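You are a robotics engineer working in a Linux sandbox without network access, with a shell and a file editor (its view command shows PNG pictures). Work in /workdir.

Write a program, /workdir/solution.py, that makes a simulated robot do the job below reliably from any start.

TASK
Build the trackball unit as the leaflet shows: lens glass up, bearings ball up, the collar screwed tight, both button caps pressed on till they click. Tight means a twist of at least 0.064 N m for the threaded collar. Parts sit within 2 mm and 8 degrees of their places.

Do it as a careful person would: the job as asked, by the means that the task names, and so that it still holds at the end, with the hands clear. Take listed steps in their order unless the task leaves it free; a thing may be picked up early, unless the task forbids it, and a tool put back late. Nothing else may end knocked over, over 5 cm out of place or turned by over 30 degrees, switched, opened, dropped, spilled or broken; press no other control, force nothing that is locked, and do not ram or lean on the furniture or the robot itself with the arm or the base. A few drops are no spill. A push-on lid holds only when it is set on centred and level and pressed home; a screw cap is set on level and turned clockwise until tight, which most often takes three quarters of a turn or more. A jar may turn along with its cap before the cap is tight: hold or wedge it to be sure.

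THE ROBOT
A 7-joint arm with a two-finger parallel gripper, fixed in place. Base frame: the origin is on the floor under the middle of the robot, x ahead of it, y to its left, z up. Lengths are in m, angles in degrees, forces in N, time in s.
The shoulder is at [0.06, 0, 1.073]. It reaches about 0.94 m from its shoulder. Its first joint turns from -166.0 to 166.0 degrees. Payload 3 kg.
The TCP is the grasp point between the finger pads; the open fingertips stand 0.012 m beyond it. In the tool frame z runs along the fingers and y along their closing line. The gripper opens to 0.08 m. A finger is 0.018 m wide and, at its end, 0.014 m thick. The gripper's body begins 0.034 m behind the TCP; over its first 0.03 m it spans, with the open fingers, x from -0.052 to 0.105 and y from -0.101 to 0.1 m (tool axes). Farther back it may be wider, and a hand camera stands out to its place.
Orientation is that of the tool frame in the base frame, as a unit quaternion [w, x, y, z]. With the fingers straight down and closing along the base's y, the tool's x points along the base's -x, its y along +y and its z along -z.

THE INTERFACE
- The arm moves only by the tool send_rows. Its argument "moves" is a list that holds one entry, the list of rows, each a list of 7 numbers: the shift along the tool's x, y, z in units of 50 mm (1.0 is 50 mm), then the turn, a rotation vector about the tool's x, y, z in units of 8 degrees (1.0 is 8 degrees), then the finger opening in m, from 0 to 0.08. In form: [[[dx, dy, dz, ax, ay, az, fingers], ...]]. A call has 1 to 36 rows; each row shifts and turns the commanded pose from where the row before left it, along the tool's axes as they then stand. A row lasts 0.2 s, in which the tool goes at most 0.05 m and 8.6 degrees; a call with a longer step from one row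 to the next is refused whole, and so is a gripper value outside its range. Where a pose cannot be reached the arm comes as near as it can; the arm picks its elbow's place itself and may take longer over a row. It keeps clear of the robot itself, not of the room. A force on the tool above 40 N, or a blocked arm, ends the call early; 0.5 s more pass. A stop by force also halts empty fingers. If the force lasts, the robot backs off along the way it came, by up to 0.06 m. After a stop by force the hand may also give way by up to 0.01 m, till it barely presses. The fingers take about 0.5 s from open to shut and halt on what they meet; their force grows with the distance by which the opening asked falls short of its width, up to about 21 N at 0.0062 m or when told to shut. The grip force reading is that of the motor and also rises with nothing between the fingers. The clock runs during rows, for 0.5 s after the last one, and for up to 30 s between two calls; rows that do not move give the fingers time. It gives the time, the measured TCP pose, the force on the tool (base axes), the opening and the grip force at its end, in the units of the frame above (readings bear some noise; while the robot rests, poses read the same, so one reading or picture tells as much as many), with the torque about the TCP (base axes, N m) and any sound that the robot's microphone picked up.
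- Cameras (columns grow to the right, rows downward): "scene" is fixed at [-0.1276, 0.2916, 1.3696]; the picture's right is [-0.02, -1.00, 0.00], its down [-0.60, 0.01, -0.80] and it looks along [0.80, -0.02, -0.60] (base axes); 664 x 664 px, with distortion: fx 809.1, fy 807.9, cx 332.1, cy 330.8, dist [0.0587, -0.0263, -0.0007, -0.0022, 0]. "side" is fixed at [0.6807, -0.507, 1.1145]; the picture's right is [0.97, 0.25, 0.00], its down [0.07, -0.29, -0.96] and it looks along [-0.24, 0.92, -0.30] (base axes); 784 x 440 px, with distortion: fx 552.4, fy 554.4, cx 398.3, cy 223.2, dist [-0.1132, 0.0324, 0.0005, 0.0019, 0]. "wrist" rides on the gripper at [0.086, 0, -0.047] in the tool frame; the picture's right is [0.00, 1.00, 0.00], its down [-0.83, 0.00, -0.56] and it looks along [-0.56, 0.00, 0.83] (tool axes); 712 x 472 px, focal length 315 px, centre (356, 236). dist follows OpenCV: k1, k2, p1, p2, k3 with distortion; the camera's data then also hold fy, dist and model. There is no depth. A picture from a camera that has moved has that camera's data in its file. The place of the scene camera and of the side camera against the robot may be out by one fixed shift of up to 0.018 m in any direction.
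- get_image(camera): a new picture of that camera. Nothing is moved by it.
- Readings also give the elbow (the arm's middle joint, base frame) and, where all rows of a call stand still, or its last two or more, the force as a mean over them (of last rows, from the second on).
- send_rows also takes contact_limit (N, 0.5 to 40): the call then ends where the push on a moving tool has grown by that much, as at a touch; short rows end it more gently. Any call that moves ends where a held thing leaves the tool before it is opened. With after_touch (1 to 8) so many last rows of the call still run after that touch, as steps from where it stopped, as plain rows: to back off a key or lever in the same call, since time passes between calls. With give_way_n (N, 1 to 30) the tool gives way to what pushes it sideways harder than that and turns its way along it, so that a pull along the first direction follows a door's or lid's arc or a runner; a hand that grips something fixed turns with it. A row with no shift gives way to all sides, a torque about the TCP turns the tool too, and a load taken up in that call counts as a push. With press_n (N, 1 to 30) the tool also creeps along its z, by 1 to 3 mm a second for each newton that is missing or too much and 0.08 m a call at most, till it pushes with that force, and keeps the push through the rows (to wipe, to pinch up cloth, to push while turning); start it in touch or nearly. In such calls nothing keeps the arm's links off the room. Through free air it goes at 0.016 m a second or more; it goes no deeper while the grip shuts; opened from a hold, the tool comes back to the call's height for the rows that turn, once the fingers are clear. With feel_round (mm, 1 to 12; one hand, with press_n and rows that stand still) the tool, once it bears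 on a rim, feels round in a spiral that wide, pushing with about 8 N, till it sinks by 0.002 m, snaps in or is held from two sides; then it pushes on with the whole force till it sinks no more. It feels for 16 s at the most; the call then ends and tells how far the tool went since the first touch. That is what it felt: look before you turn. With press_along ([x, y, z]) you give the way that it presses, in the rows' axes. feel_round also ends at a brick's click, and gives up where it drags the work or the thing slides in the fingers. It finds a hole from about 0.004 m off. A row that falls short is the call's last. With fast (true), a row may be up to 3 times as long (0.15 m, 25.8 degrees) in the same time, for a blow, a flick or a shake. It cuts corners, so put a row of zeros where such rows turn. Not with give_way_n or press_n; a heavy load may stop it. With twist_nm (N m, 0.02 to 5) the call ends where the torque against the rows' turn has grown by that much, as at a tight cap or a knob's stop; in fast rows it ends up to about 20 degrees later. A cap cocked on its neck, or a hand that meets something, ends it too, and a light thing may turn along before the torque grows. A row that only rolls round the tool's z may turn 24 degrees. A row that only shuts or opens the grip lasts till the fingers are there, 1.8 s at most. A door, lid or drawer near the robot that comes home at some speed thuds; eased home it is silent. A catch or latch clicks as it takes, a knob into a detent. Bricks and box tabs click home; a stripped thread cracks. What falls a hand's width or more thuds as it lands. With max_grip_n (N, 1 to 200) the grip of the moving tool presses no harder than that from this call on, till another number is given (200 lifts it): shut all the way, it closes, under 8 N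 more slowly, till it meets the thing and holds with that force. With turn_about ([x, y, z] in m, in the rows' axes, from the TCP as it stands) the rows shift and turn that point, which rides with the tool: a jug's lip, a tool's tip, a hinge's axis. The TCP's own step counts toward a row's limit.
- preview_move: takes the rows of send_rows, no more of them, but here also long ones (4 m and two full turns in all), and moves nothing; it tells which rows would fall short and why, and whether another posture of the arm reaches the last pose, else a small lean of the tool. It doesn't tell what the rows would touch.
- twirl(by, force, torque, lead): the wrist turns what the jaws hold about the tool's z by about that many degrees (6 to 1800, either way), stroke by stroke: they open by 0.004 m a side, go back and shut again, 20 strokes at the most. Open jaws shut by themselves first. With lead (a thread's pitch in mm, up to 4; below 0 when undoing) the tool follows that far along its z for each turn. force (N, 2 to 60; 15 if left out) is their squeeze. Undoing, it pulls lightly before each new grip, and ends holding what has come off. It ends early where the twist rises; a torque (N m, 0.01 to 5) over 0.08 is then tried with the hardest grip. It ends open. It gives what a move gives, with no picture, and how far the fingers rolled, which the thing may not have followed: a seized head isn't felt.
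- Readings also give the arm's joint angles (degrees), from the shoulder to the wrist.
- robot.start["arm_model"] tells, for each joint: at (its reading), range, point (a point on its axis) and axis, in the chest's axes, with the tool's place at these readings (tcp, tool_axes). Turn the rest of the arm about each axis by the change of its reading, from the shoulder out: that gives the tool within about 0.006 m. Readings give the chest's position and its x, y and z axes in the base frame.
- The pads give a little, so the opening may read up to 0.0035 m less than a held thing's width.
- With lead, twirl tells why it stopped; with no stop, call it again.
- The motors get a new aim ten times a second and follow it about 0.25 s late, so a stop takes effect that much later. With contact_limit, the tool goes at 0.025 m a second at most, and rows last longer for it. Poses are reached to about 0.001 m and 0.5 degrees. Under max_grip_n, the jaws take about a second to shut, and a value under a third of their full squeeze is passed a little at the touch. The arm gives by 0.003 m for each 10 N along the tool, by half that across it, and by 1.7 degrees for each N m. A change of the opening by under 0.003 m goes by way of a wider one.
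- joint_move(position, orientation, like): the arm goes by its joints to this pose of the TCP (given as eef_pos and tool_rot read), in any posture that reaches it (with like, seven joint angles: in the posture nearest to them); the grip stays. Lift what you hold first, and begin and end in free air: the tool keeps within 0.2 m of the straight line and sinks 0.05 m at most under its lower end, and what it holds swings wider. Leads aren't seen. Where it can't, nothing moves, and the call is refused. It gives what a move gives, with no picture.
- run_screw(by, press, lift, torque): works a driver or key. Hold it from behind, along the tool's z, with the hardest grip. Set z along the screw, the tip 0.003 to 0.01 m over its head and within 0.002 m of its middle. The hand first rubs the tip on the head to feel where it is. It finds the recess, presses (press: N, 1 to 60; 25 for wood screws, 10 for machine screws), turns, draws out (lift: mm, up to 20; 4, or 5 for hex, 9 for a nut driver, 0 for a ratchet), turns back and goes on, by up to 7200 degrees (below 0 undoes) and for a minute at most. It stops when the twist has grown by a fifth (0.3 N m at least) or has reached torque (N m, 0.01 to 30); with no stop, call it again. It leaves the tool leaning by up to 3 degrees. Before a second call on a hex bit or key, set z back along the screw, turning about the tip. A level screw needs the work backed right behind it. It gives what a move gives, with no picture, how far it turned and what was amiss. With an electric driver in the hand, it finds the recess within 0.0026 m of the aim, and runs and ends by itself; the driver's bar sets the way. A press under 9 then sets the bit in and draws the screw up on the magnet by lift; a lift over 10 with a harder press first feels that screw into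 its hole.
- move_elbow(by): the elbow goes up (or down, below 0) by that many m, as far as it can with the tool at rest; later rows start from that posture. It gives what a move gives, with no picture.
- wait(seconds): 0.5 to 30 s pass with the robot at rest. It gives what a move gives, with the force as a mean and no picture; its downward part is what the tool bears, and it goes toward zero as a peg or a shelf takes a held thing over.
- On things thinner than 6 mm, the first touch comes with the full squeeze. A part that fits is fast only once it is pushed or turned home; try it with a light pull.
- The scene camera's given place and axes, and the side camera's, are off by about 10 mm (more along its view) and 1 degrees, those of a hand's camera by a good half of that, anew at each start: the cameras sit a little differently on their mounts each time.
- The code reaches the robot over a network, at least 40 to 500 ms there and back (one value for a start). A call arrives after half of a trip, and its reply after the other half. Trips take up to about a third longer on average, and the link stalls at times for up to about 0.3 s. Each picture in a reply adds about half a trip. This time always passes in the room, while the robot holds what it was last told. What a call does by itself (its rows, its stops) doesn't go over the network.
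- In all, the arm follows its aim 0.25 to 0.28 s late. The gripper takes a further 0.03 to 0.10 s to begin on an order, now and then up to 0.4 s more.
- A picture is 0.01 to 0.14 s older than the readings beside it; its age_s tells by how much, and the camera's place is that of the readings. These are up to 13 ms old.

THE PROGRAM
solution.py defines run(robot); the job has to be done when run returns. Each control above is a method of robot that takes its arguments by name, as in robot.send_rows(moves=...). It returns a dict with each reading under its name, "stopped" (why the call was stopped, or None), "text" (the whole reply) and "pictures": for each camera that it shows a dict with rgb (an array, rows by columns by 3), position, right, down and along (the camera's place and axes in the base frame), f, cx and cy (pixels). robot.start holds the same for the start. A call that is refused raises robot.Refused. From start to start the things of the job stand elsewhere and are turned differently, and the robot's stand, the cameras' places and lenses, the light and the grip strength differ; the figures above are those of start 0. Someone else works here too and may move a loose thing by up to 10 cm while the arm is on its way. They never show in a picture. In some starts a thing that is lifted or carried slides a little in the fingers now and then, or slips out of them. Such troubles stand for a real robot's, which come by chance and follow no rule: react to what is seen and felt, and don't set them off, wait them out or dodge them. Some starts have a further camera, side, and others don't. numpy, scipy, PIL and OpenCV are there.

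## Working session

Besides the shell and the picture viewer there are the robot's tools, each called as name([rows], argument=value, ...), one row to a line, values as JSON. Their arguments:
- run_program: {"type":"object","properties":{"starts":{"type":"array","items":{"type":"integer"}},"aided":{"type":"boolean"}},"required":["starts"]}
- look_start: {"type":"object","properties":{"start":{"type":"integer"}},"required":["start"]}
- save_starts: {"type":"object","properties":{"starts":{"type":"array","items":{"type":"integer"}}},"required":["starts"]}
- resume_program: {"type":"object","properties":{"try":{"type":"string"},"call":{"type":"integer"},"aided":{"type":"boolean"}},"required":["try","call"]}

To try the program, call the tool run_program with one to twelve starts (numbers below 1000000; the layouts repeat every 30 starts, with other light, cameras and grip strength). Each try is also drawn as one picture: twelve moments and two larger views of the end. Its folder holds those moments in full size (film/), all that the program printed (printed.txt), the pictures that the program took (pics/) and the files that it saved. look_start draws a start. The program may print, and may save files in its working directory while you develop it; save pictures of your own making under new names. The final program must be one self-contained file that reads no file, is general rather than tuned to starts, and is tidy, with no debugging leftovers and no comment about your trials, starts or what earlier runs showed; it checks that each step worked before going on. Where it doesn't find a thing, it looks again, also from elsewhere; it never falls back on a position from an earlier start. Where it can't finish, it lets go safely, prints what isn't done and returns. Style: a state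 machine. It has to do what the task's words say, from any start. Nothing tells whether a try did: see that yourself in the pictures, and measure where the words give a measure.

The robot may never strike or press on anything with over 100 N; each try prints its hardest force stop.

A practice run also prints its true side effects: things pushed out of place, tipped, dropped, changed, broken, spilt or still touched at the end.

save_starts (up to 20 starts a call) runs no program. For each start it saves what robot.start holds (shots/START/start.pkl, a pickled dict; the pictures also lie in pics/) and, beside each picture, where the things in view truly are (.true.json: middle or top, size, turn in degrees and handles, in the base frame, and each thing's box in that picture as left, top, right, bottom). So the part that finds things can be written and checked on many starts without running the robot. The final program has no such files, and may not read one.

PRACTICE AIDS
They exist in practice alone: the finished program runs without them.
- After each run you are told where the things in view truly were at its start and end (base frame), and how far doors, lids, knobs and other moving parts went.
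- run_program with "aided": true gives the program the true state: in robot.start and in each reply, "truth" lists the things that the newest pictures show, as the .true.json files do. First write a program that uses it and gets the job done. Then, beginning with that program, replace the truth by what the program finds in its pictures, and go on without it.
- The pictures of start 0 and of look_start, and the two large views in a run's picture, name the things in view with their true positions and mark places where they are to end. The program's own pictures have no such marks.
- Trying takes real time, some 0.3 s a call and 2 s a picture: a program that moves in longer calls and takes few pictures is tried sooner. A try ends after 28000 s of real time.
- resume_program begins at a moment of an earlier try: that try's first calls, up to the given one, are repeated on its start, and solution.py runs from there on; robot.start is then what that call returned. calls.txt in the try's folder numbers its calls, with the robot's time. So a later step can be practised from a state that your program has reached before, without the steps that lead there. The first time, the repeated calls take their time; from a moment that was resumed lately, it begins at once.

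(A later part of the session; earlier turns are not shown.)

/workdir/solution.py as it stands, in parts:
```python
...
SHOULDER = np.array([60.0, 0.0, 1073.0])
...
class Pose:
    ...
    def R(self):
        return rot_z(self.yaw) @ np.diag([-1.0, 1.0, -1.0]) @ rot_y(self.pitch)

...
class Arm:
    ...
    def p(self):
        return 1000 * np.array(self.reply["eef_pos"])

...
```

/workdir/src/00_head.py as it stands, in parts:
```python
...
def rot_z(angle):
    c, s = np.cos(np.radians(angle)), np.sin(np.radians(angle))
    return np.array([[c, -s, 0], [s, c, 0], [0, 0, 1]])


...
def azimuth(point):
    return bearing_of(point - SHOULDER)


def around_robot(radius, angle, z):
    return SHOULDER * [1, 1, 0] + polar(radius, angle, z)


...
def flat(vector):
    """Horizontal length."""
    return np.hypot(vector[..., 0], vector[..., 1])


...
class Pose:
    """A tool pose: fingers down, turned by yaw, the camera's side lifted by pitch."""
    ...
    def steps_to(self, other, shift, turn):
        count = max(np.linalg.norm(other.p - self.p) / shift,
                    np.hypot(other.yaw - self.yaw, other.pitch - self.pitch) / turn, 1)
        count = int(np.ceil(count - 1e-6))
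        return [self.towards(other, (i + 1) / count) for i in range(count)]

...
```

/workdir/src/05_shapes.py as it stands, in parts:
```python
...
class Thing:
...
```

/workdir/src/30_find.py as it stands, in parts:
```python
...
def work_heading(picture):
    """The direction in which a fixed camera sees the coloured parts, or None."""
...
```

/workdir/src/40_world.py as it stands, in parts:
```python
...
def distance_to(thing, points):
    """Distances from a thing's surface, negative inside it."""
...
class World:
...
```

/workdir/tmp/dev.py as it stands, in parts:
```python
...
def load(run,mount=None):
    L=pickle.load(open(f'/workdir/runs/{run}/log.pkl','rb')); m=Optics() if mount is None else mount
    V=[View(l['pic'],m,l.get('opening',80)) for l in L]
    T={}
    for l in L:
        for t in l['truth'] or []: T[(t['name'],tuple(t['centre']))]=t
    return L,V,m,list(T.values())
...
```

```bash
cd /workdir; cat tmp/base2.py; echo ------; cat tmp/e5.py; echo -----; cat tmp/e8.py; ls runs/013_start0 runs/015_start35; cat tmp/show.py
```

```text
exec(open('/workdir/tmp/base.py').read()) if False else None
class B(A):
    def __init__(s,robot):
        A.__init__(s,robot); s.cp=s.p.copy(); s.cR=s.R.copy()
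    def mv(s,p,R=None,g=None,step=0.04,turn=8,still=0,tag=None,**k):
        p=np.array(p,float); R=s.cR if R is None else R
        d=s.send(s.rows(p,R,g,step,turn,s.cp,s.cR)+[[0,0,0,0,0,0,s.g]]*still,**k)
        s.err=(s.p-p)*1000
        if d['stopped']: s.cp=s.p.copy(); s.cR=s.R.copy()
        else: s.cp=p; s.cR=R
        if tag: s.say(tag)
        return d
    def say(s,tag):
        d=s.d; ex=[l for l in d['text'].split('\n') if not l.split(':')[0] in ('time_s','eef_pos','tool_rot','wrist_force','wrist_torque','grip_width','finger_force','joint angles','elbow','chest position','chest axes',"joints allow a turn about the tool's z of")]
        print(tag,(s.p*1000).round(1),'e',s.err.round(1),'F',d['wrist_force'],'T',d['wrist_torque'],'w',d['grip_width'],d['finger_force'],ex)
    def exact(s,p,R=None,tag=None):
        p=np.array(p,float); R=s.cR if R is None else R
        s.mv(p+[0,0,0.003],R)
        b=s.p-(p+[0,0,0.003])
        if np.linalg.norm(b)>0.0015: s.cp=s.p.copy(); s.mv(p+[0,0,0.005],R); b=s.p-(p+[0,0,0.005])
        s.mv(p-b*0.7,R); s.err=(s.p-p)*1000
        if tag: s.say(tag)
    def grip(s,g,n=None,tag=None):
        s.g=g; s.send([[0,0,0,0,0,0,g]],**({'max_grip_n':n} if n else {}))
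        if tag: s.say(tag)
    def over(s,xy,yaw,z=0.86,g=None):
        s.mv([s.cp[0],s.cp[1],max(z,s.cp[2])]); s.mv([xy[0],xy[1],z],down(yaw),g)
FOOT=np.array([0.54536,0.31087]); FY=-52.07
def fp(x,y): return FOOT+(Rz(FY)@[x/1000,y/1000,0])[:2]
def tr(a,name):
    for t in a.d.get('truth') or []:
        if name in t['name']: print('   truth',t['name'],t['centre'],t['yaw'],t['tilt'],t['foot_top_z'])
------
def run(robot):
    a=B(robot); a.g=0.056
    src=[.71821,.26953]
    a.over(src,40,g=0.07,z=0.87); a.exact([*src,0.772]); a.grip(0,15,'grip'); a.mv(a.cp+[0,0,0.09]); 
    a.over(FOOT,120,z=0.87); a.exact([*FOOT,0.782+0.032],tag='hover')
    a.mv(a.cp+[0,0,-0.03],step=0.003,contact_limit=4); a.say('down'); tot=0
    for k in range(8):
        y0=120
        for i in range(3):
            d=a.send([[0,0,0,0,0,1.5,a.g]]*4,press_n=3,twist_nm=0.07); y=np.degrees(np.arctan2(-a.R[1,0],-a.R[0,0])); tot+=y0-y; y0=y
            print(round(tot),(a.p*1000).round(1),d['wrist_force'],d['wrist_torque'],d['stopped'],[(t['yaw']) for t in d['truth'] if 'collar' in t['name'] or 'foot' in t['name']])
            if d['stopped']: break
        if d['stopped']: break
        a.cp=a.p.copy(); a.cR=a.R.copy(); z=a.p[2]; a.grip(0.064); a.mv([*FOOT,z],down(120)); a.grip(0,15)
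    print(robot.wait(seconds=1)['text'])
    a.pic('col_turn'); tr(a,'collar'); tr(a,'foot')
    for i in range(5):
        d=a.send([[0,0,0,0,0,0.25,a.g]]); print(np.degrees(np.arctan2(-a.R[1,0],-a.R[0,0])).round(1),(a.p*1000).round(1),d['wrist_force'],d['wrist_torque'],d['stopped'],d.get('sound'),[(t['yaw']) for t in d['truth'] if 'collar' in t['name'] or 'foot' in t['name']])
    a.grip(0.07,tag='open'); a.cp=a.p.copy(); a.cR=a.R.copy(); a.mv(a.cp+[0,0,0.06]); a.pic('done'); tr(a,'collar'); tr(a,'foot')
    a.save()
-----
def ff(p): return (Rz(-FY)@np.r_[(p[:2]-FOOT)*1000,0])[:2].round(2)
def run(robot):
    a=B(robot); a.g=0.0; a.grip(0,200)
    for dx,dy in OFFS:
        dst=fp(-47+dx,dy)
        a.mv([*dst,0.788]); a.exact([*dst,0.783]); a.mv([*dst,0.7775],step=0.003); log=[]
        for i in range(14):
            d=a.mv(a.cp+[0,0,-0.0015],still=2); log.append((round(a.p[2]*1000-770,1),d['mean force'][2]))
            if d['mean force'][2]>17 or d.get('heard'): break
        print((dx,dy),ff(a.p),' '.join(f'{z}:{f:.0f}' for z,f in log),(Rz(-FY)@d['mean force']).round(1),d.get('heard'),d['stopped'])
        if d.get('heard'): break
runs/013_start0:
calls.txt
film
film.png
pics
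printed.txt
solution.py

runs/015_start35:
calls.txt
film
film.png
log.pkl
pics
printed.txt
solution.py
import pickle,cv2,numpy as np,sys
L=pickle.load(open(sys.argv[1]+'/log.pkl','rb'))
idx=[int(i) for i in sys.argv[2].split(',')] if len(sys.argv)>2 else range(len(L))
ims=[]
for i in idx:
    im=L[i]['pic']['rgb'][:,:,::-1].copy(); cv2.putText(im,f"{i} {L[i]['tag']}",(5,20),0,.6,(0,0,255),2); ims.append(im)
n=2 if len(ims)<=4 else 3
while len(ims)%n: ims.append(ims[0]*0)
cv2.imwrite('tmp/a.png',np.vstack([np.hstack(ims[i:i+n]) for i in range(0,len(ims),n)]))
```

View /workdir/start0/pics/000_scene.png

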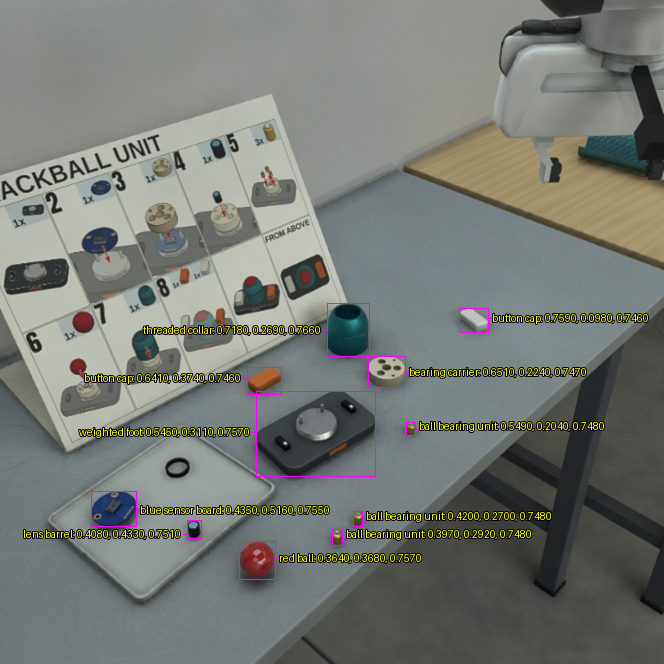

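```bash
cd /workdir; cat tmp/e2.py; echo -----; cat tmp/e3.py; echo ----; cat tmp/e4.py; echo; cat runs/006_start0/printed.txt | cut -c1-220 | head -60
```

```text
ALONG=np.array([-0.5631,0,0.8264])
def view(a,c,yaw,pitch,dist,tag):
    R=down(yaw,pitch)
    p=np.array(c)-R@(CAM+ALONG*dist)
    a.go(p,R,turn=8); a.send([[0,0,0,0,0,0,a.g]]); a.pic(tag)
    print(tag,yaw,pitch,a.err,a.rerr,a.d['joint angles'])
def run(robot):
    a=A(robot)
    R=down(45)
    print('pitch sign', (down(0,20)@[1,0,0]))
    a.go([0.5,0.3,0.9],R)
    for tag,c in (('foot',[0.545,0.311,0.765]),('carrier',[0.651,0.224,0.754]),('board',[0.435,0.516,0.755])):
        a.go([a.p[0],a.p[1],0.9]); a.go([c[0]-0.03,c[1]-0.03,0.9],down(-30))
        for yaw,pitch in ((-40,0),(-40,30),(40,30),(40,0),(120,0),(120,30),(200,30),(200,0)):
            view(a,c,yaw,pitch,0.16,tag)
        a.go([a.p[0],a.p[1],0.9],down(100))
    a.go([0.45,0.3,0.9],down(40))
    for tag,c in (('bb',[0.42,0.27,0.75]),('lens',[0.408,0.433,0.752]),('cap',[0.641,0.374,0.75]),('collar',[0.718,0.269,0.785])):
        a.go([a.p[0],a.p[1],0.88]); a.go([c[0]-0.03,c[1]-0.03,0.88],down(20))
        for yaw,pitch in ((10,0),(40,-15),(70,25)) if tag!='cap' else ((25,0),(40,-15),(55,10)):
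            view(a,c,yaw,pitch,0.125 if tag!='collar' else 0.14,tag)
    a.go([a.p[0],a.p[1],0.9],down(40))
    a.go([0.6,0.15,0.85],down(20))
    for g in (0.08,0.045,0.02,0.01,0.0):
        a.go(a.p,a.R,g); a.send([[0,0,0,0,0,0,g]]*2); a.pic('fingers'); print(g,a.d['grip_width'],a.d['finger_force'])
    a.g=0.04
    print('zero rows')
    for i in range(4):
        a.send([[0,0,0,0,0,0,a.g]]); print(a.p,a.d['tool_rot'],a.d['time_s'])
    print('small steps')
    for i in range(6):
        a.send([[0.3/50,0,0,0,0,0,a.g]]); print(a.p,a.d['tool_rot'])
    tgt=np.array([0.6,0.17,0.83])
    for i in range(6):
        a.go(tgt,down(20)); print(a.err,a.rerr)
    print('reach')
    for r in (0.74,0.77,0.785,0.795,0.81):
        tgt=np.array([0.06+r*np.cos(0.2),r*np.sin(0.2),0.82])
        print(robot.preview_move(moves=[a.rows(tgt,down(12))])['text'])
        a.go(tgt,down(12)); print(r,a.err,a.rerr,a.d['joint angles'],a.d['stopped'],a.d['time_s'])
    print(a.d['text'])
    a.save()
-----
def run(robot):
    a=A(robot); a.g=0.02
    C=[a.p.copy(),a.R.copy()]
    def mv(dp,n=1,R=None,tag='',still=0,**k):
        p=C[0]+np.array(dp)/1000; R=C[1] if R is None else R
        rows=a.rows(p,R,None,step=(np.linalg.norm(dp)/1000/n*1.0001 if n>1 else 0.04),p0=C[0],R0=C[1])+[[0,0,0,0,0,0,a.g]]*still
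        t=a.d['time_s']; a.send(rows,**k); C[0]=p; C[1]=R
        print(tag,dp,'err',((a.p-p)*1000).round(1),np.degrees(Rot.from_matrix(a.R@R.T).as_rotvec()).round(2),a.d['joint angles'],round(a.d['time_s']-t,1))
    mv(((np.array([0.6,0.0,0.82])-a.p)*1000).round(1),R=down(0))
    for i in range(3): mv([0,0,0],still=3)
    for i in range(10): mv([0.4,0,0])
    for i in range(10): mv([-0.4,0,0])
    for i in range(8): mv([0,0.4,0])
    for i in range(8): mv([0,0,-0.5])
    for i in range(3):
        mv([0,0,10]); mv([0,0,-10])
    for i in range(3):
        mv([0,0,10],n=10); mv([0,0,-10],n=10)
    for i in range(2):
        mv([0,0,10],contact_limit=5); mv([0,0,-10],contact_limit=5)
    for i in range(4): mv([0,0,-2])
    for i in range(4): mv([2,0,0])
----
def pickplace(a,name,src,yaw,z,opening,force,dst,Y,zh,zd):
    a.over(src,yaw,g=opening); a.exact([*src,z],tag=name+' at'); 
    a.grip(0,force,name+' grip'); a.mv(a.cp+[0,0,0.03],tag='lift'); a.pic(name+'_hand'); tr(a,name)
    a.over(dst,Y); a.exact([*dst,zh],tag='hover'); a.pic(name+'_hover')
    a.mv(a.cp+[0,0,zd-zh],step=0.002,contact_limit=3,tag='down'); a.pic(name+'_in'); tr(a,name)
    a.grip(opening,tag='open'); a.mv(a.cp+[0,0,0.03],tag='up'); a.pic(name+'_done'); tr(a,name)
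def run(robot):
    a=B(robot)
    pickplace(a,'board',[.43492,.51561],68.35,0.753-0.0025+0.012,0.056,10,FOOT,38,0.777+0.0095,0.7645+0.012)
    pickplace(a,'carrier',[.65123,.22389],-6.8,0.744+0.012,0.056,10,FOOT,128,0.777+0.016,0.7656+0.015)
    pickplace(a,'lens',[.40748,.43264],38,0.744+0.007+0.012,0.02,8,FOOT,38,0.782+0.019,0.7805+0.012)
    for src,ang in (([.4203,.2706],90),([.397,.292],210),([.549,.204],330)):
        Y={90:38,210:-22,330:98}[ang]
        pickplace(a,'unit',src,Y if ang==330 else 130 if ang==90 else 38,0.747+0.012,0.018,8,fp(13*np.cos(np.radians(ang)),13*np.sin(np.radians(ang))),Y,0.782+0.019,0.7805+0.012)
    a.save()

board at [434.  516.1 762.4] e [-0.9  0.5 -0.1] F [-0.3, 0.5, -0.2] T [-0.01, -0.02, 0.0] w 0.0557 0.1 []
board grip [434.1 516.  762.5] e [-0.9  0.5 -0.1] F [0.2, 0.2, -0.6] T [0.03, 0.0, -0.01] w 0.0429 10.1 ['mean force: [0.0, 0.14, 0.0]']
lift [433.6 516.  791.7] e [-1.2 -0.4 -1.5] F [1.4, -0.7, 0.3] T [0.03, 0.01, 0.03] w 0.0429 10.1 []
   truth blue sensor board [0.434, 0.516, 0.785] -22.0 0 [0.782, 0.787]
hover [545.2 310.5 786.3] e [-0.2 -0.4 -0.2] F [0.0, -0.1, -0.5] T [0.02, 0.04, 0.01] w 0.0429 10.9 []
STOP stopped in row 6: the force on the tool changed by as much as was asked; the commanded pose now lies on the row's line, as far along as the tool got
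down [545.4 311.3 776.4] e [ 0.2  0.2 -0.4] F [1.8, 0.8, 0.6] T [-0.04, -0.01, 0.03] w 0.0429 10.1 ["stopped in row 6: the force on the tool changed by as much as was asked; the commanded pose now lies on the row's line,
   truth blue sensor board [0.545, 0.311, 0.767] -54.0 1 [0.764, 0.77]
open [545.3 310.  776.2] e [ 0.2  0.2 -0.4] F [0.4, -0.1, -0.6] T [0.02, 0.0, 0.02] w 0.0563 0.0 ['mean force: [-0.02, -0.16, 0.23]']
up [544.6 310.7 807.6] e [-0.8 -0.6  1.2] F [0.3, 0.6, 0.5] T [-0.02, -0.02, -0.01] w 0.0563 0.2 []
   truth blue sensor board [0.545, 0.311, 0.766] -54.0 0 [0.764, 0.769]
carrier at [651.  223.4 755.7] e [-0.2 -0.5 -0.3] F [0.3, 0.4, -0.3] T [0.0, 0.0, 0.01] w 0.0563 0.0 []
carrier grip [651.  223.4 755.9] e [-0.2 -0.5 -0.3] F [-0.2, 0.3, -0.3] T [-0.02, 0.02, 0.01] w 0.0439 9.7 ['mean force: [0.12, -0.12, 0.04]']
lift [650.7 223.2 786.1] e [-0.6 -0.9 -0.6] F [0.3, -0.3, 0.0] T [-0.03, -0.01, -0.01] w 0.0439 10.3 []
   truth bearing carrier [0.651, 0.223, 0.777] 173.0 0 [0.77, 0.784]
hover [545.4 310.9 792.5] e [ 0.   0.  -0.5] F [-0.1, 0.2, -0.6] T [-0.01, 0.01, -0.02] w 0.0439 10.5 []
STOP stopped in row 7: the force on the tool changed by as much as was asked; the commanded pose now lies on the row's line, as far along as the tool got
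down [545.1 310.4 781.2] e [-0.2 -0.4  0.2] F [0.0, -0.2, 0.2] T [0.03, 0.03, 0.01] w 0.0439 9.9 ["stopped in row 7: the force on the tool changed by as much as was asked; the commanded pose now lies on the row's line, a
   truth bearing carrier [0.545, 0.31, 0.773] -52.0 0 [0.765, 0.78]
open [545.1 310.4 781.1] e [-0.2 -0.4  0.2] F [0.1, -0.6, 0.5] T [0.02, -0.01, 0.02] w 0.0561 0.1 ['mean force: [0.07, 0.02, -0.01]']
up [544.6 309.9 811.5] e [-0.5 -0.5  0.3] F [-0.6, 0.2, -0.8] T [0.01, 0.07, 0.01] w 0.0561 0.0 []
   truth bearing carrier [0.545, 0.31, 0.773] -52.0 0 [0.766, 0.78]
lens at [406.8 431.6 762.8] e [-0.7 -1.  -0.2] F [0.5, 0.0, -0.5] T [0.01, -0.01, -0.03] w 0.02 0.1 []
lens grip [406.9 431.9 763. ] e [-0.7 -1.  -0.2] F [-0.2, 0.8, -0.2] T [-0.01, 0.02, -0.01] w 0.0113 8.8 ['mean force: [0.01, -0.02, 0.2]']
lift [406.8 432.7 792.4] e [-1.1 -0.1  0.2] F [-0.4, -0.2, -0.4] T [0.0, 0.03, 0.01] w 0.0113 8.2 []
   truth lens barrel [0.408, 0.433, 0.781] 69.0 0 [0.774, 0.787]
hover [545.5 310.7 800.8] e [ 0.1 -0.2 -0.2] F [0.2, -0.1, 0.4] T [0.0, -0.02, -0.03] w 0.0113 9.0 []
STOP stopped in row 3: the force on the tool changed by as much as was asked; the commanded pose now lies on the row's line, as far along as the tool got
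down [545.7 310.8 798.9] e [ 0.6 -0.   7.2] F [0.2, -1.1, 1.2] T [0.01, -0.02, -0.01] w 0.0113 8.2 ["stopped in row 3: the force on the tool changed by as much as was asked; the commanded pose now lies on the row's line,
   truth lens barrel [0.547, 0.311, 0.786] 68.0 0 [0.78, 0.793]
open [545.8 310.8 798.9] e [ 0.6 -0.   7.2] F [-0.2, -0.7, -0.1] T [0.01, -0.04, 0.03] w 0.0204 0.1 ['mean force: [-0.28, -0.03, 0.24]']
up [545.6 310.1 828.8] e [-0.1 -0.7 -0.1] F [0.7, 0.1, -0.4] T [0.02, 0.0, -0.01] w 0.0204 0.0 []
   truth lens barrel [0.545, 0.31, 0.782] 77.0 47 [0.772, 0.793]
unit at [419.7 270.9 758.6] e [-0.6  0.3 -0.4] F [-0.6, 0.3, 0.3] T [0.0, -0.03, 0.03] w 0.0185 0.2 []
unit grip [419.8 270.9 758.7] e [-0.6  0.3 -0.4] F [0.6, -0.4, -0.3] T [0.02, -0.01, 0.0] w 0.0092 8.8 ['mean force: [0.05, 0.01, 0.19]']
lift [418.1 269.9 788.8] e [-1.7 -0.4 -0.1] F [-0.5, -0.4, 0.3] T [-0.01, -0.02, 0.01] w 0.0092 8.7 []
   truth ball bearing unit [0.397, 0.292, 0.748] -163.0 0 [0.74, 0.756]
   truth ball bearing unit [0.549, 0.204, 0.748] 12.0 0 [0.74, 0.756]
   truth ball bearing unit [0.418, 0.27, 0.779] 105.0 0 [0.77, 0.787]
hover [555.6 318.7 800.4] e [-0.  -0.2 -0.6] F [-0.6, 0.0, -0.7] T [0.0, 0.02, 0.03] w 0.0093 8.8 []
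down [555.6 318.9 792.1] e [-0.  -0.1 -0.2] F [0.9, 1.0, 0.5] T [0.02, 0.01, 0.02] w 0.0093 8.2 []
   truth ball bearing unit [0.397, 0.292, 0.748] -163.0 0 [0.74, 0.756]
   truth ball bearing unit [0.549, 0.204, 0.748] 12.0 0 [0.74, 0.756]
   truth ball bearing unit [0.555, 0.319, 0.782] 2.0 0 [0.773, 0.79]
open [555.6 318.7 792.1] e [-0.  -0.1 -0.2] F [0.0, -1.0, -0.6] T [-0.01, 0.0, 0.0] w 0.0179 0.2 ['mean force: [-0.15, -0.17, -0.27]']
up [555.4 317.9 822.2] e [-0.2 -1.1 -0.1] F [-0.1, -0.2, 0.2] T [0.04, 0.05, -0.02] w 0.0179 0.1 []
   truth ball bearing unit [0.397, 0.292, 0.748] -163.0 0 [0.74, 0.756]
   truth ball bearing unit [0.549, 0.204, 0.748] 12.0 0 [0.74, 0.756]
   truth ball bearing unit [0.555, 0.319, 0.782] 2.0 0 [0.773, 0.79]
unit at [397.1 292.6 758.4] e [ 0.1  0.6 -0.6] F [-0.3, -0.6, -0.6] T [-0.02, 0.0, 0.0] w 0.0179 0.1 []
unit grip [397.2 292.6 758.5] e [ 0.1  0.6 -0.6] F [-0.1, 0.2, 0.1] T [0.0, 0.01, 0.0] w 0.0092 9.4 ['mean force: [0.06, -0.1, -0.16]']
lift [397.6 291.2 788.5] e [ 0.7 -1.  -1.1] F [-0.4, 0.6, 0.0] T [-0.01, 0.03, 0.02] w 0.0092 9.2 []
   truth ball bearing unit [0.397, 0.291, 0.778] -163.0 0 [0.77, 0.786]
   truth ball bearing unit [0.549, 0.204, 0.748] 12.0 0 [0.74, 0.756]
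   truth ball bearing unit [0.555, 0.319, 0.782] 2.0 0 [0.773, 0.79]
hover [533.5 316.1 800.8] e [ 0.2  0.3 -0.2] F [0.5, 0.3, -0.2] T [-0.05, 0.03, 0.0] w 0.0089 8.9 []
STOP stopped in row 4: the force on the tool changed by as much as was asked; the commanded pose now lies on the row's line, as far along as the tool got
down [533.4 316.  797.8] e [ 0.4 -0.3  4.9] F [0.3, -0.5, 0.7] T [-0.01, 0.0, -0.01] w 0.0091 8.8 ["stopped in row 4: the force on the tool changed by as much as was asked; the commanded pose now lies on the row's line, 
   truth ball bearing unit [0.532, 0.317, 0.787] 150.0 3 [0.779, 0.796]
   truth ball bearing unit [0.549, 0.204, 0.748] 12.0 0 [0.74, 0.756]
```

```bash
cd /workdir; cat runs/007_start0/printed.txt | cut -c1-260 | head -50; echo; cat runs/008_start0/printed.txt | cut -c1-200 | tail -30; cat shots/0/pics/000_scene.true.json | head -c 2500
```

```text
at [717.8 269.1 771.1] e [-0.4 -0.4 -0.9] F [0.0, 0.5, 0.0] T [0.03, 0.0, -0.01] w 0.0697 0.1 []
grip [717.7 269.1 771.1] e [-0.4 -0.4 -0.9] F [-0.3, 0.1, -0.7] T [0.02, 0.0, 0.0] w 0.0538 12.6 ['mean force: [-0.07, 0.29, -0.05]']
lift [716.8 268.9 860.7] e [-0.9 -0.1 -1.6] F [0.2, 0.4, -0.4] T [0.02, 0.02, -0.01] w 0.0538 12.8 []
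   truth threaded collar [0.717, 0.269, 0.856] 57.0 0 [0.83, 0.882]
hover [545.6 310.8 814.2] e [ 0.2 -0.1  0.2] F [0.5, -0.1, -0.4] T [0.03, 0.01, 0.04] w 0.0532 11.9 []
   truth threaded collar [0.545, 0.311, 0.808] 133.0 0 [0.782, 0.835]
STOP stopped in row 9: the force on the tool changed by as much as was asked; the commanded pose now lies on the row's line, as far along as the tool got
down [545.4 310.5 792.7] e [ 0.1 -0.1  9.3] F [-1.1, 0.1, -3.9] T [-0.03, -0.03, 0.03] w 0.0529 10.8 ["stopped in row 9: the force on the tool changed by as much as was asked; the commanded pose now lies on the row's line, as far along as the tool got"]
   truth threaded collar [0.545, 0.311, 0.787] 131.0 0 [0.761, 0.813]
turn [545.3 310.7 792.6] e [ 0.1 -0.1  9.3] F [-0.7, -0.6, 2.4] T [0.0, 0.04, -0.03] w 0.0529 11.0 []
   yaw 71.8
   truth threaded collar [0.546, 0.311, 0.787] 83.0 0 [0.761, 0.813]
   truth weighted foot [0.546, 0.311, 0.757] -52.0 0 [0.74, 0.775]
turn [545.  311.  792.3] e [ 0.1 -0.1  9.3] F [-4.1, -0.6, 2.6] T [-0.04, -0.03, 0.01] w 0.0529 11.3 []
   yaw 23.8
   truth threaded collar [0.546, 0.311, 0.786] 35.0 0 [0.76, 0.812]
   truth weighted foot [0.546, 0.311, 0.757] -52.0 0 [0.74, 0.775]
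turn [545.2 311.6 791.8] e [ 0.1 -0.1  9.3] F [-3.2, 2.6, 2.1] T [-0.04, 0.02, 0.02] w 0.0529 11.2 []
   yaw -24.2
   truth threaded collar [0.546, 0.311, 0.786] -13.0 0 [0.76, 0.812]
   truth weighted foot [0.546, 0.311, 0.757] -52.0 0 [0.74, 0.775]
turn [545.5 311.8 791.6] e [ 0.1 -0.1  9.3] F [-0.5, 2.9, 2.3] T [-0.03, 0.05, -0.04] w 0.0529 11.3 []
   yaw -72.2
   truth threaded collar [0.546, 0.311, 0.786] -61.0 0 [0.76, 0.812]
   truth weighted foot [0.546, 0.311, 0.757] -52.0 0 [0.74, 0.775]
   truth threaded collar [0.546, 0.311, 0.786] -61.0 0 [0.76, 0.812]
   truth weighted foot [0.546, 0.311, 0.757] -52.0 0 [0.74, 0.775]
regrip [546.  310.4 789.6] e [ 0.8 -0.9 -1.8] F [-1.3, -3.0, 1.0] T [0.01, 0.0, -0.02] w 0.0538 12.4 ['mean force: [-0.32, 0.09, 0.14]']
turn [546.  310.4 789.6] e [ 0.8 -0.9 -1.8] F [-0.5, -3.5, 0.4] T [0.02, 0.0, 0.03] w 0.0538 12.5 ['out of reach, approached as far as the arm can: row 1 (row 1: joint 7 at its end (1 is at the shoulder); short by 0.0 m and 12.0 degrees)']
   yaw -130.6
   truth threaded collar [0.546, 0.311, 0.786] -62.0 0 [0.76, 0.812]
   truth weighted foot [0.546, 0.311, 0.757] -52.0 0 [0.74, 0.775]
turn [546.  310.4 789.6] e [ 0.8 -0.9 -1.8] F [-1.5, -3.5, -0.7] T [0.02, 0.02, 0.0] w 0.0538 12.4 ['out of reach, approached as far as the arm can: row 1 (row 1: joint 7 at its end (1 is at the shoulder); short by 0.0 m and 12.0 degrees)']
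   yaw -130.6
   truth threaded collar [0.546, 0.311, 0.786] -62.0 0 [0.76, 0.812]
   truth weighted foot [0.546, 0.311, 0.757] -52.0 0 [0.74, 0.775]
turn [546.  310.4 789.6] e [ 0.8 -0.9 -1.8] F [-0.9, -3.0, 0.3] T [0.01, 0.01, -0.01] w 0.0538 12.4 ['out of reach, approached as far as the arm can: row 1 (row 1: joint 7 at its end (1 is at the shoulder); short by 0.0 m and 12.0 degrees)']
   yaw -130.6
   truth threaded collar [0.546, 0.311, 0.786] -62.0 0 [0.76, 0.812]
   truth weighted foot [0.546, 0.311, 0.757] -52.0 0 [0.74, 0.775]
turn [546.  310.4 789.6] e [ 0.8 -0.9 -1.8] F [-1.0, -2.9, 0.6] T [0.0, -0.03, 0.05] w 0.0538 12.8 ['out of reach, approached as far as the arm can: row 1 (row 1: joint 7 at its end (1 is at the shoulder); short by 0.0 m and 12.0 degrees)']
   yaw -130.6
   truth threaded collar [0.546, 0.311, 0.786] -62.0 0 [0.76, 0.812]
   truth weighted foot [0.546, 0.311, 0.757] -52.0 0 [0.74, 0.775]
   truth threaded collar [0.546, 0.311, 0.786] -62.0 0 [0.76, 0.812]
   truth weighted foot [0.546, 0.311, 0.757] -52.0 0 [0.74, 0.775]
regrip [546.4 311.1 789.7] e [0.8 0.5 0. ] F [-0.1, -0.8, 0.5] T [-0.02, 0.0, -0.02] w 0.0539 12.6 ['mean force: [0.14, -0.15, -0.05]']
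turn [546.4 311.1 789.7] e [0.8 0.5 0. ] F [-0.2, -0.1, 0.5] T [-0.01, -0.03, 0.0] w 0.0539 12.5 ['out of reach, approached as far as the arm can: row 1 (row 1: joint 7 at its end (1 is at the shoulder); short by 0.0 m and 12.0 degrees)']
   yaw -130.6
   truth threaded collar [0.546, 0.311, 0.786] -62.0 0 [0.76, 0.812]

816 [546.  311.2 782.2] [0.4, -1.0, 3.1] [-0.01, 0.02, 0.01] None [-52.0, 38.0]
865 [545.9 310.7 782.1] [-1.6, -2.6, 3.4] [0.01, -0.01, 0.02] None [-52.0, -10.0]
913 [545.7 311.4 780.7] [-0.5, -0.2, 2.5] [-0.04, 0.05, -0.03] None [-52.0, -58.0]
960 [546.  311.2 780.1] [-0.6, 0.6, 2.2] [0.02, 0.0, 0.0] None [-52.0, -106.0]
1009 [546.1 310.9 779.9] [-2.4, -2.2, 2.5] [0.24, -0.05, -0.06] None [-52.0, -154.0]
1056 [546.  312.2 779.2] [0.4, -2.0, 2.3] [0.02, 0.02, 0.05] None [-52.0, 157.0]
STOP stopped in row 3: the torque grew by the amount asked; the commanded pose is now the measured one
1066 [546.1 312.2 779.2] [-0.2, -0.8, 0.5] [0.0, 0.0, 0.03] stopped in row 3: the torque grew by the amount asked; the commanded pose is now the measured one [-52.0, 148.0]
time_s: 140.7
eef_pos: [0.5461, 0.3122, 0.7792]
tool_rot: [0.0, -0.519, 0.855, -0.001]
wrist_force: [-0.3, -0.1, -0.5]
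mean force: [0.45, 0.23, 0.18]
wrist_torque: [0.0, 0.02, 0.02]
grip_width: 0.0537
finger_force: 13.3
joint angles: [18.1, 34.4, 13.6, 119.3, -16.8, 28.0, -18.3]
elbow: [0.2858, 0.0961, 1.287]
chest position: [0.0001, -0.0, 1.0729]
chest axes: [[1.0, 0.0, 0.0], [0.0, 1.0, 0.0], [0.0, 0.0, 1.0]]
   truth threaded collar [0.545, 0.311, 0.782] 148.0 0 [0.756, 0.808]
   truth weighted foot [0.545, 0.311, 0.757] -52.0 0 [0.74, 0.775]
61.1 [546.1 312.1 779.2] [0.3, 0.5, -0.3] [-0.02, 0.03, 0.09] None None [-52.0, 146.0]
59.0 [546.2 312.1 779.2] [-0.3, 0.3, -1.0] [0.01, 0.02, 0.09] None None [-52.0, 144.0]
57.0 [546.2 312.1 779.2] [0.4, -0.1, -0.1] [-0.01, 0.04, 0.03] None None [-52.0, 142.0]
55.0 [546.2 312.1 779.2] [0.3, -0.8, 0.2] [-0.02, -0.01, 0.08] None None [-52.0, 140.0]
53.1 [546.2 312.1 779.1] [0.2, 0.7, 0.0] [-0.01, 0.01, 0.04] None None [-52.0, 138.0]
open [546.2 312.1 779.1] e [-1.   1.4 -0.8] F [-0.5, 0.0, -0.2] T [-0.02, -0.02, 0.0] w 0.0697 0.1 ['mean force: [0.1, -0.12, -0.15]']
   truth threaded collar [0.545, 0.311, 0.782] 138.0 0 [0.756, 0.808]
   truth weighted foot [0.545, 0.311, 0.757] -52.0 0 [0.74, 0.775]
{"time_s": 0.0, "things": [{"name": "weighted foot", "centre": [0.545, 0.311, 0.757], "size": [0.128, 0.076, 0.035], "yaw": -52.0, "tilt": 0, "foot_top_z": [0.74, 0.775], "box": [256, 391, 375, 476]}, {"name": "blue sensor board", "centre": [0.435, 0.516, 0.755], "size": [0.044, 0.044, 0.005], "yaw": -22.0, "tilt": 0, "foot_top_z": [0.753, 0.758], "box": [91, 491, 136, 526]}, {"name": "bearing carrier", "centre": [0.651, 0.224, 0.747], "size": [0.044, 0.044, 0.014], "yaw": 173.0, "tilt": 0, "foot_top_z": [0.74, 0.754], "box": [368, 356, 405, 387]}, {"name": "lens barrel", "centre": [0.408, 0.433, 0.751], "size": [0.012, 0.012, 0.014], "yaw": 70.0, "tilt":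 0, "foot_top_z": [0.744, 0.757], "box": [187, 520, 201, 538]}, {"name": "ball bearing unit", "centre": [0.397, 0.292, 0.748], "size": [0.01, 0.01, 0.016], "yaw": -163.0, "tilt": 0, "foot_top_z": [0.74, 0.756], "box": [332, 529, 342, 545]}, {"name": "ball bearing unit", "centre": [0.549, 0.204, 0.748], "size": [0.01, 0.01, 0.016], "yaw": 12.0, "tilt": 0, "foot_top_z": [0.74, 0.756], "box": [406, 422, 415, 435]}, {"name": "ball bearing unit", "centre": [0.42, 0.27, 0.748], "size": [0.01, 0.01, 0.016], "yaw": 105.0, "tilt": 0, "foot_top_z": [0.74, 0.756], "box": [353, 511, 362, 526]}, {"name": "red ball", "centre": [0.364, 0.368, 0.757], "size": [0.034, 0.034, 0.034], "yaw": 116.0, "tilt": 0, "foot_top_z": [0.74, 0.774], "box": [239, 541, 275, 579]}, {"name": "threaded collar", "centre": [0.718, 0.269, 0.766], "size": [0.054, 0.054, 0.052], "yaw": 57.0, "tilt": 0, "foot_top_z": [0.74, 0.792], "box": [327, 303, 369, 356]}, {"name": "button cap", "centre": [0.759, 0.098, 0.746], "size": [0.02, 0.04, 0.012], "yaw": -60.0, "tilt": 0, "foot_top_z": [0.74, 0.752], "box": [459, 308, 488, 332]}, {"name": "button cap", "centre": [0.641, 0.374, 0.746], "size": [0.02, 0.04, 0.012], "yaw": 42.0, "tilt": 0, "foot_top_z": [0.74, 0.752], "box": [247, 367, 281, 394]}]}
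```

```bash
cd /workdir; cat > tmp/t8.py <<'E'
exec(open('/workdir/tmp/dev.py').read())
import json,collections
def truth_world(s):
    T={}
    for f in sorted(glob.glob(f'/workdir/shots/{s}/pics/*.true.json')):
        for t in json.load(open(f))['things']: T[(t['name'],tuple(t['centre']))]=t
    return list(T.values())
Z=collections.defaultdict(collections.Counter); out=[]
for s in range(30):
    T=truth_world(s)
    for t in T: Z[t['name']][t['foot_top_z'][0]]+=1
    tl=[t for t in T if t['name']=='leaflet']
    if not tl: out.append((s,None)); continue
    tl=tl[0]; st=pickle.load(open(f'/workdir/shots/{s}/start.pkl','rb')); h=work_heading(st['pictures']['scene'])
    w=World(leaflet=Thing(LEAFLET,np.r_[np.array(tl['centre'][:2])*1000,740]-rot_z(tl['yaw'])@[0,96.5,0],rot_z(tl['yaw'])))
    P=[Pose(around_robot(510,h+da,1000),h+da,-6) for da in (-25,0,25)]+[Pose(around_robot(560,h+20,910),h+110,30)]+[Pose(around_robot(610,h+da,905),h+da+180,48) for da in (20,0,-20)]+[Pose(around_robot(560,h-20,910),h-110,30)]
    c=min(distance_to(w.leaflet,HAND_BODY@p.R.T+p.p).min() for a,b in zip(P,P[1:]) for p in a.steps_to(b,20,8))
    out.append((s,int(c),int(flat(w.leaflet.p-SHOULDER)),int(h),int(azimuth(w.leaflet.p))))
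print(out)
for k in Z: print(k,dict(Z[k]))
E
python3 tmp/t8.py
```

```text
[(0, None), (1, None), (2, None), (3, None), (4, 154, 744, 42, 42), (5, None), (6, None), (7, None), (8, None), (9, None), (10, None), (11, None), (12, None), (13, None), (14, None), (15, None), (16, 196, 836, 64, 51), (17, None), (18, None), (19, None), (20, None), (21, None), (22, None), (23, 188, 777, 39, 44), (24, None), (25, None), (26, None), (27, None), (28, None), (29, None)]
weighted foot {0.74: 30}
blue sensor board {0.753: 30}
bearing carrier {0.74: 30}
lens barrel {0.744: 3, 0.739: 1, 0.74: 25}
ball bearing unit {0.74: 82, 0.744: 6, 0.739: 2}
red ball {0.74: 25, 0.744: 5}
threaded collar {0.74: 30}
button cap {0.74: 60}
small parts tray {0.74: 11}
leaflet {0.74: 3}
```

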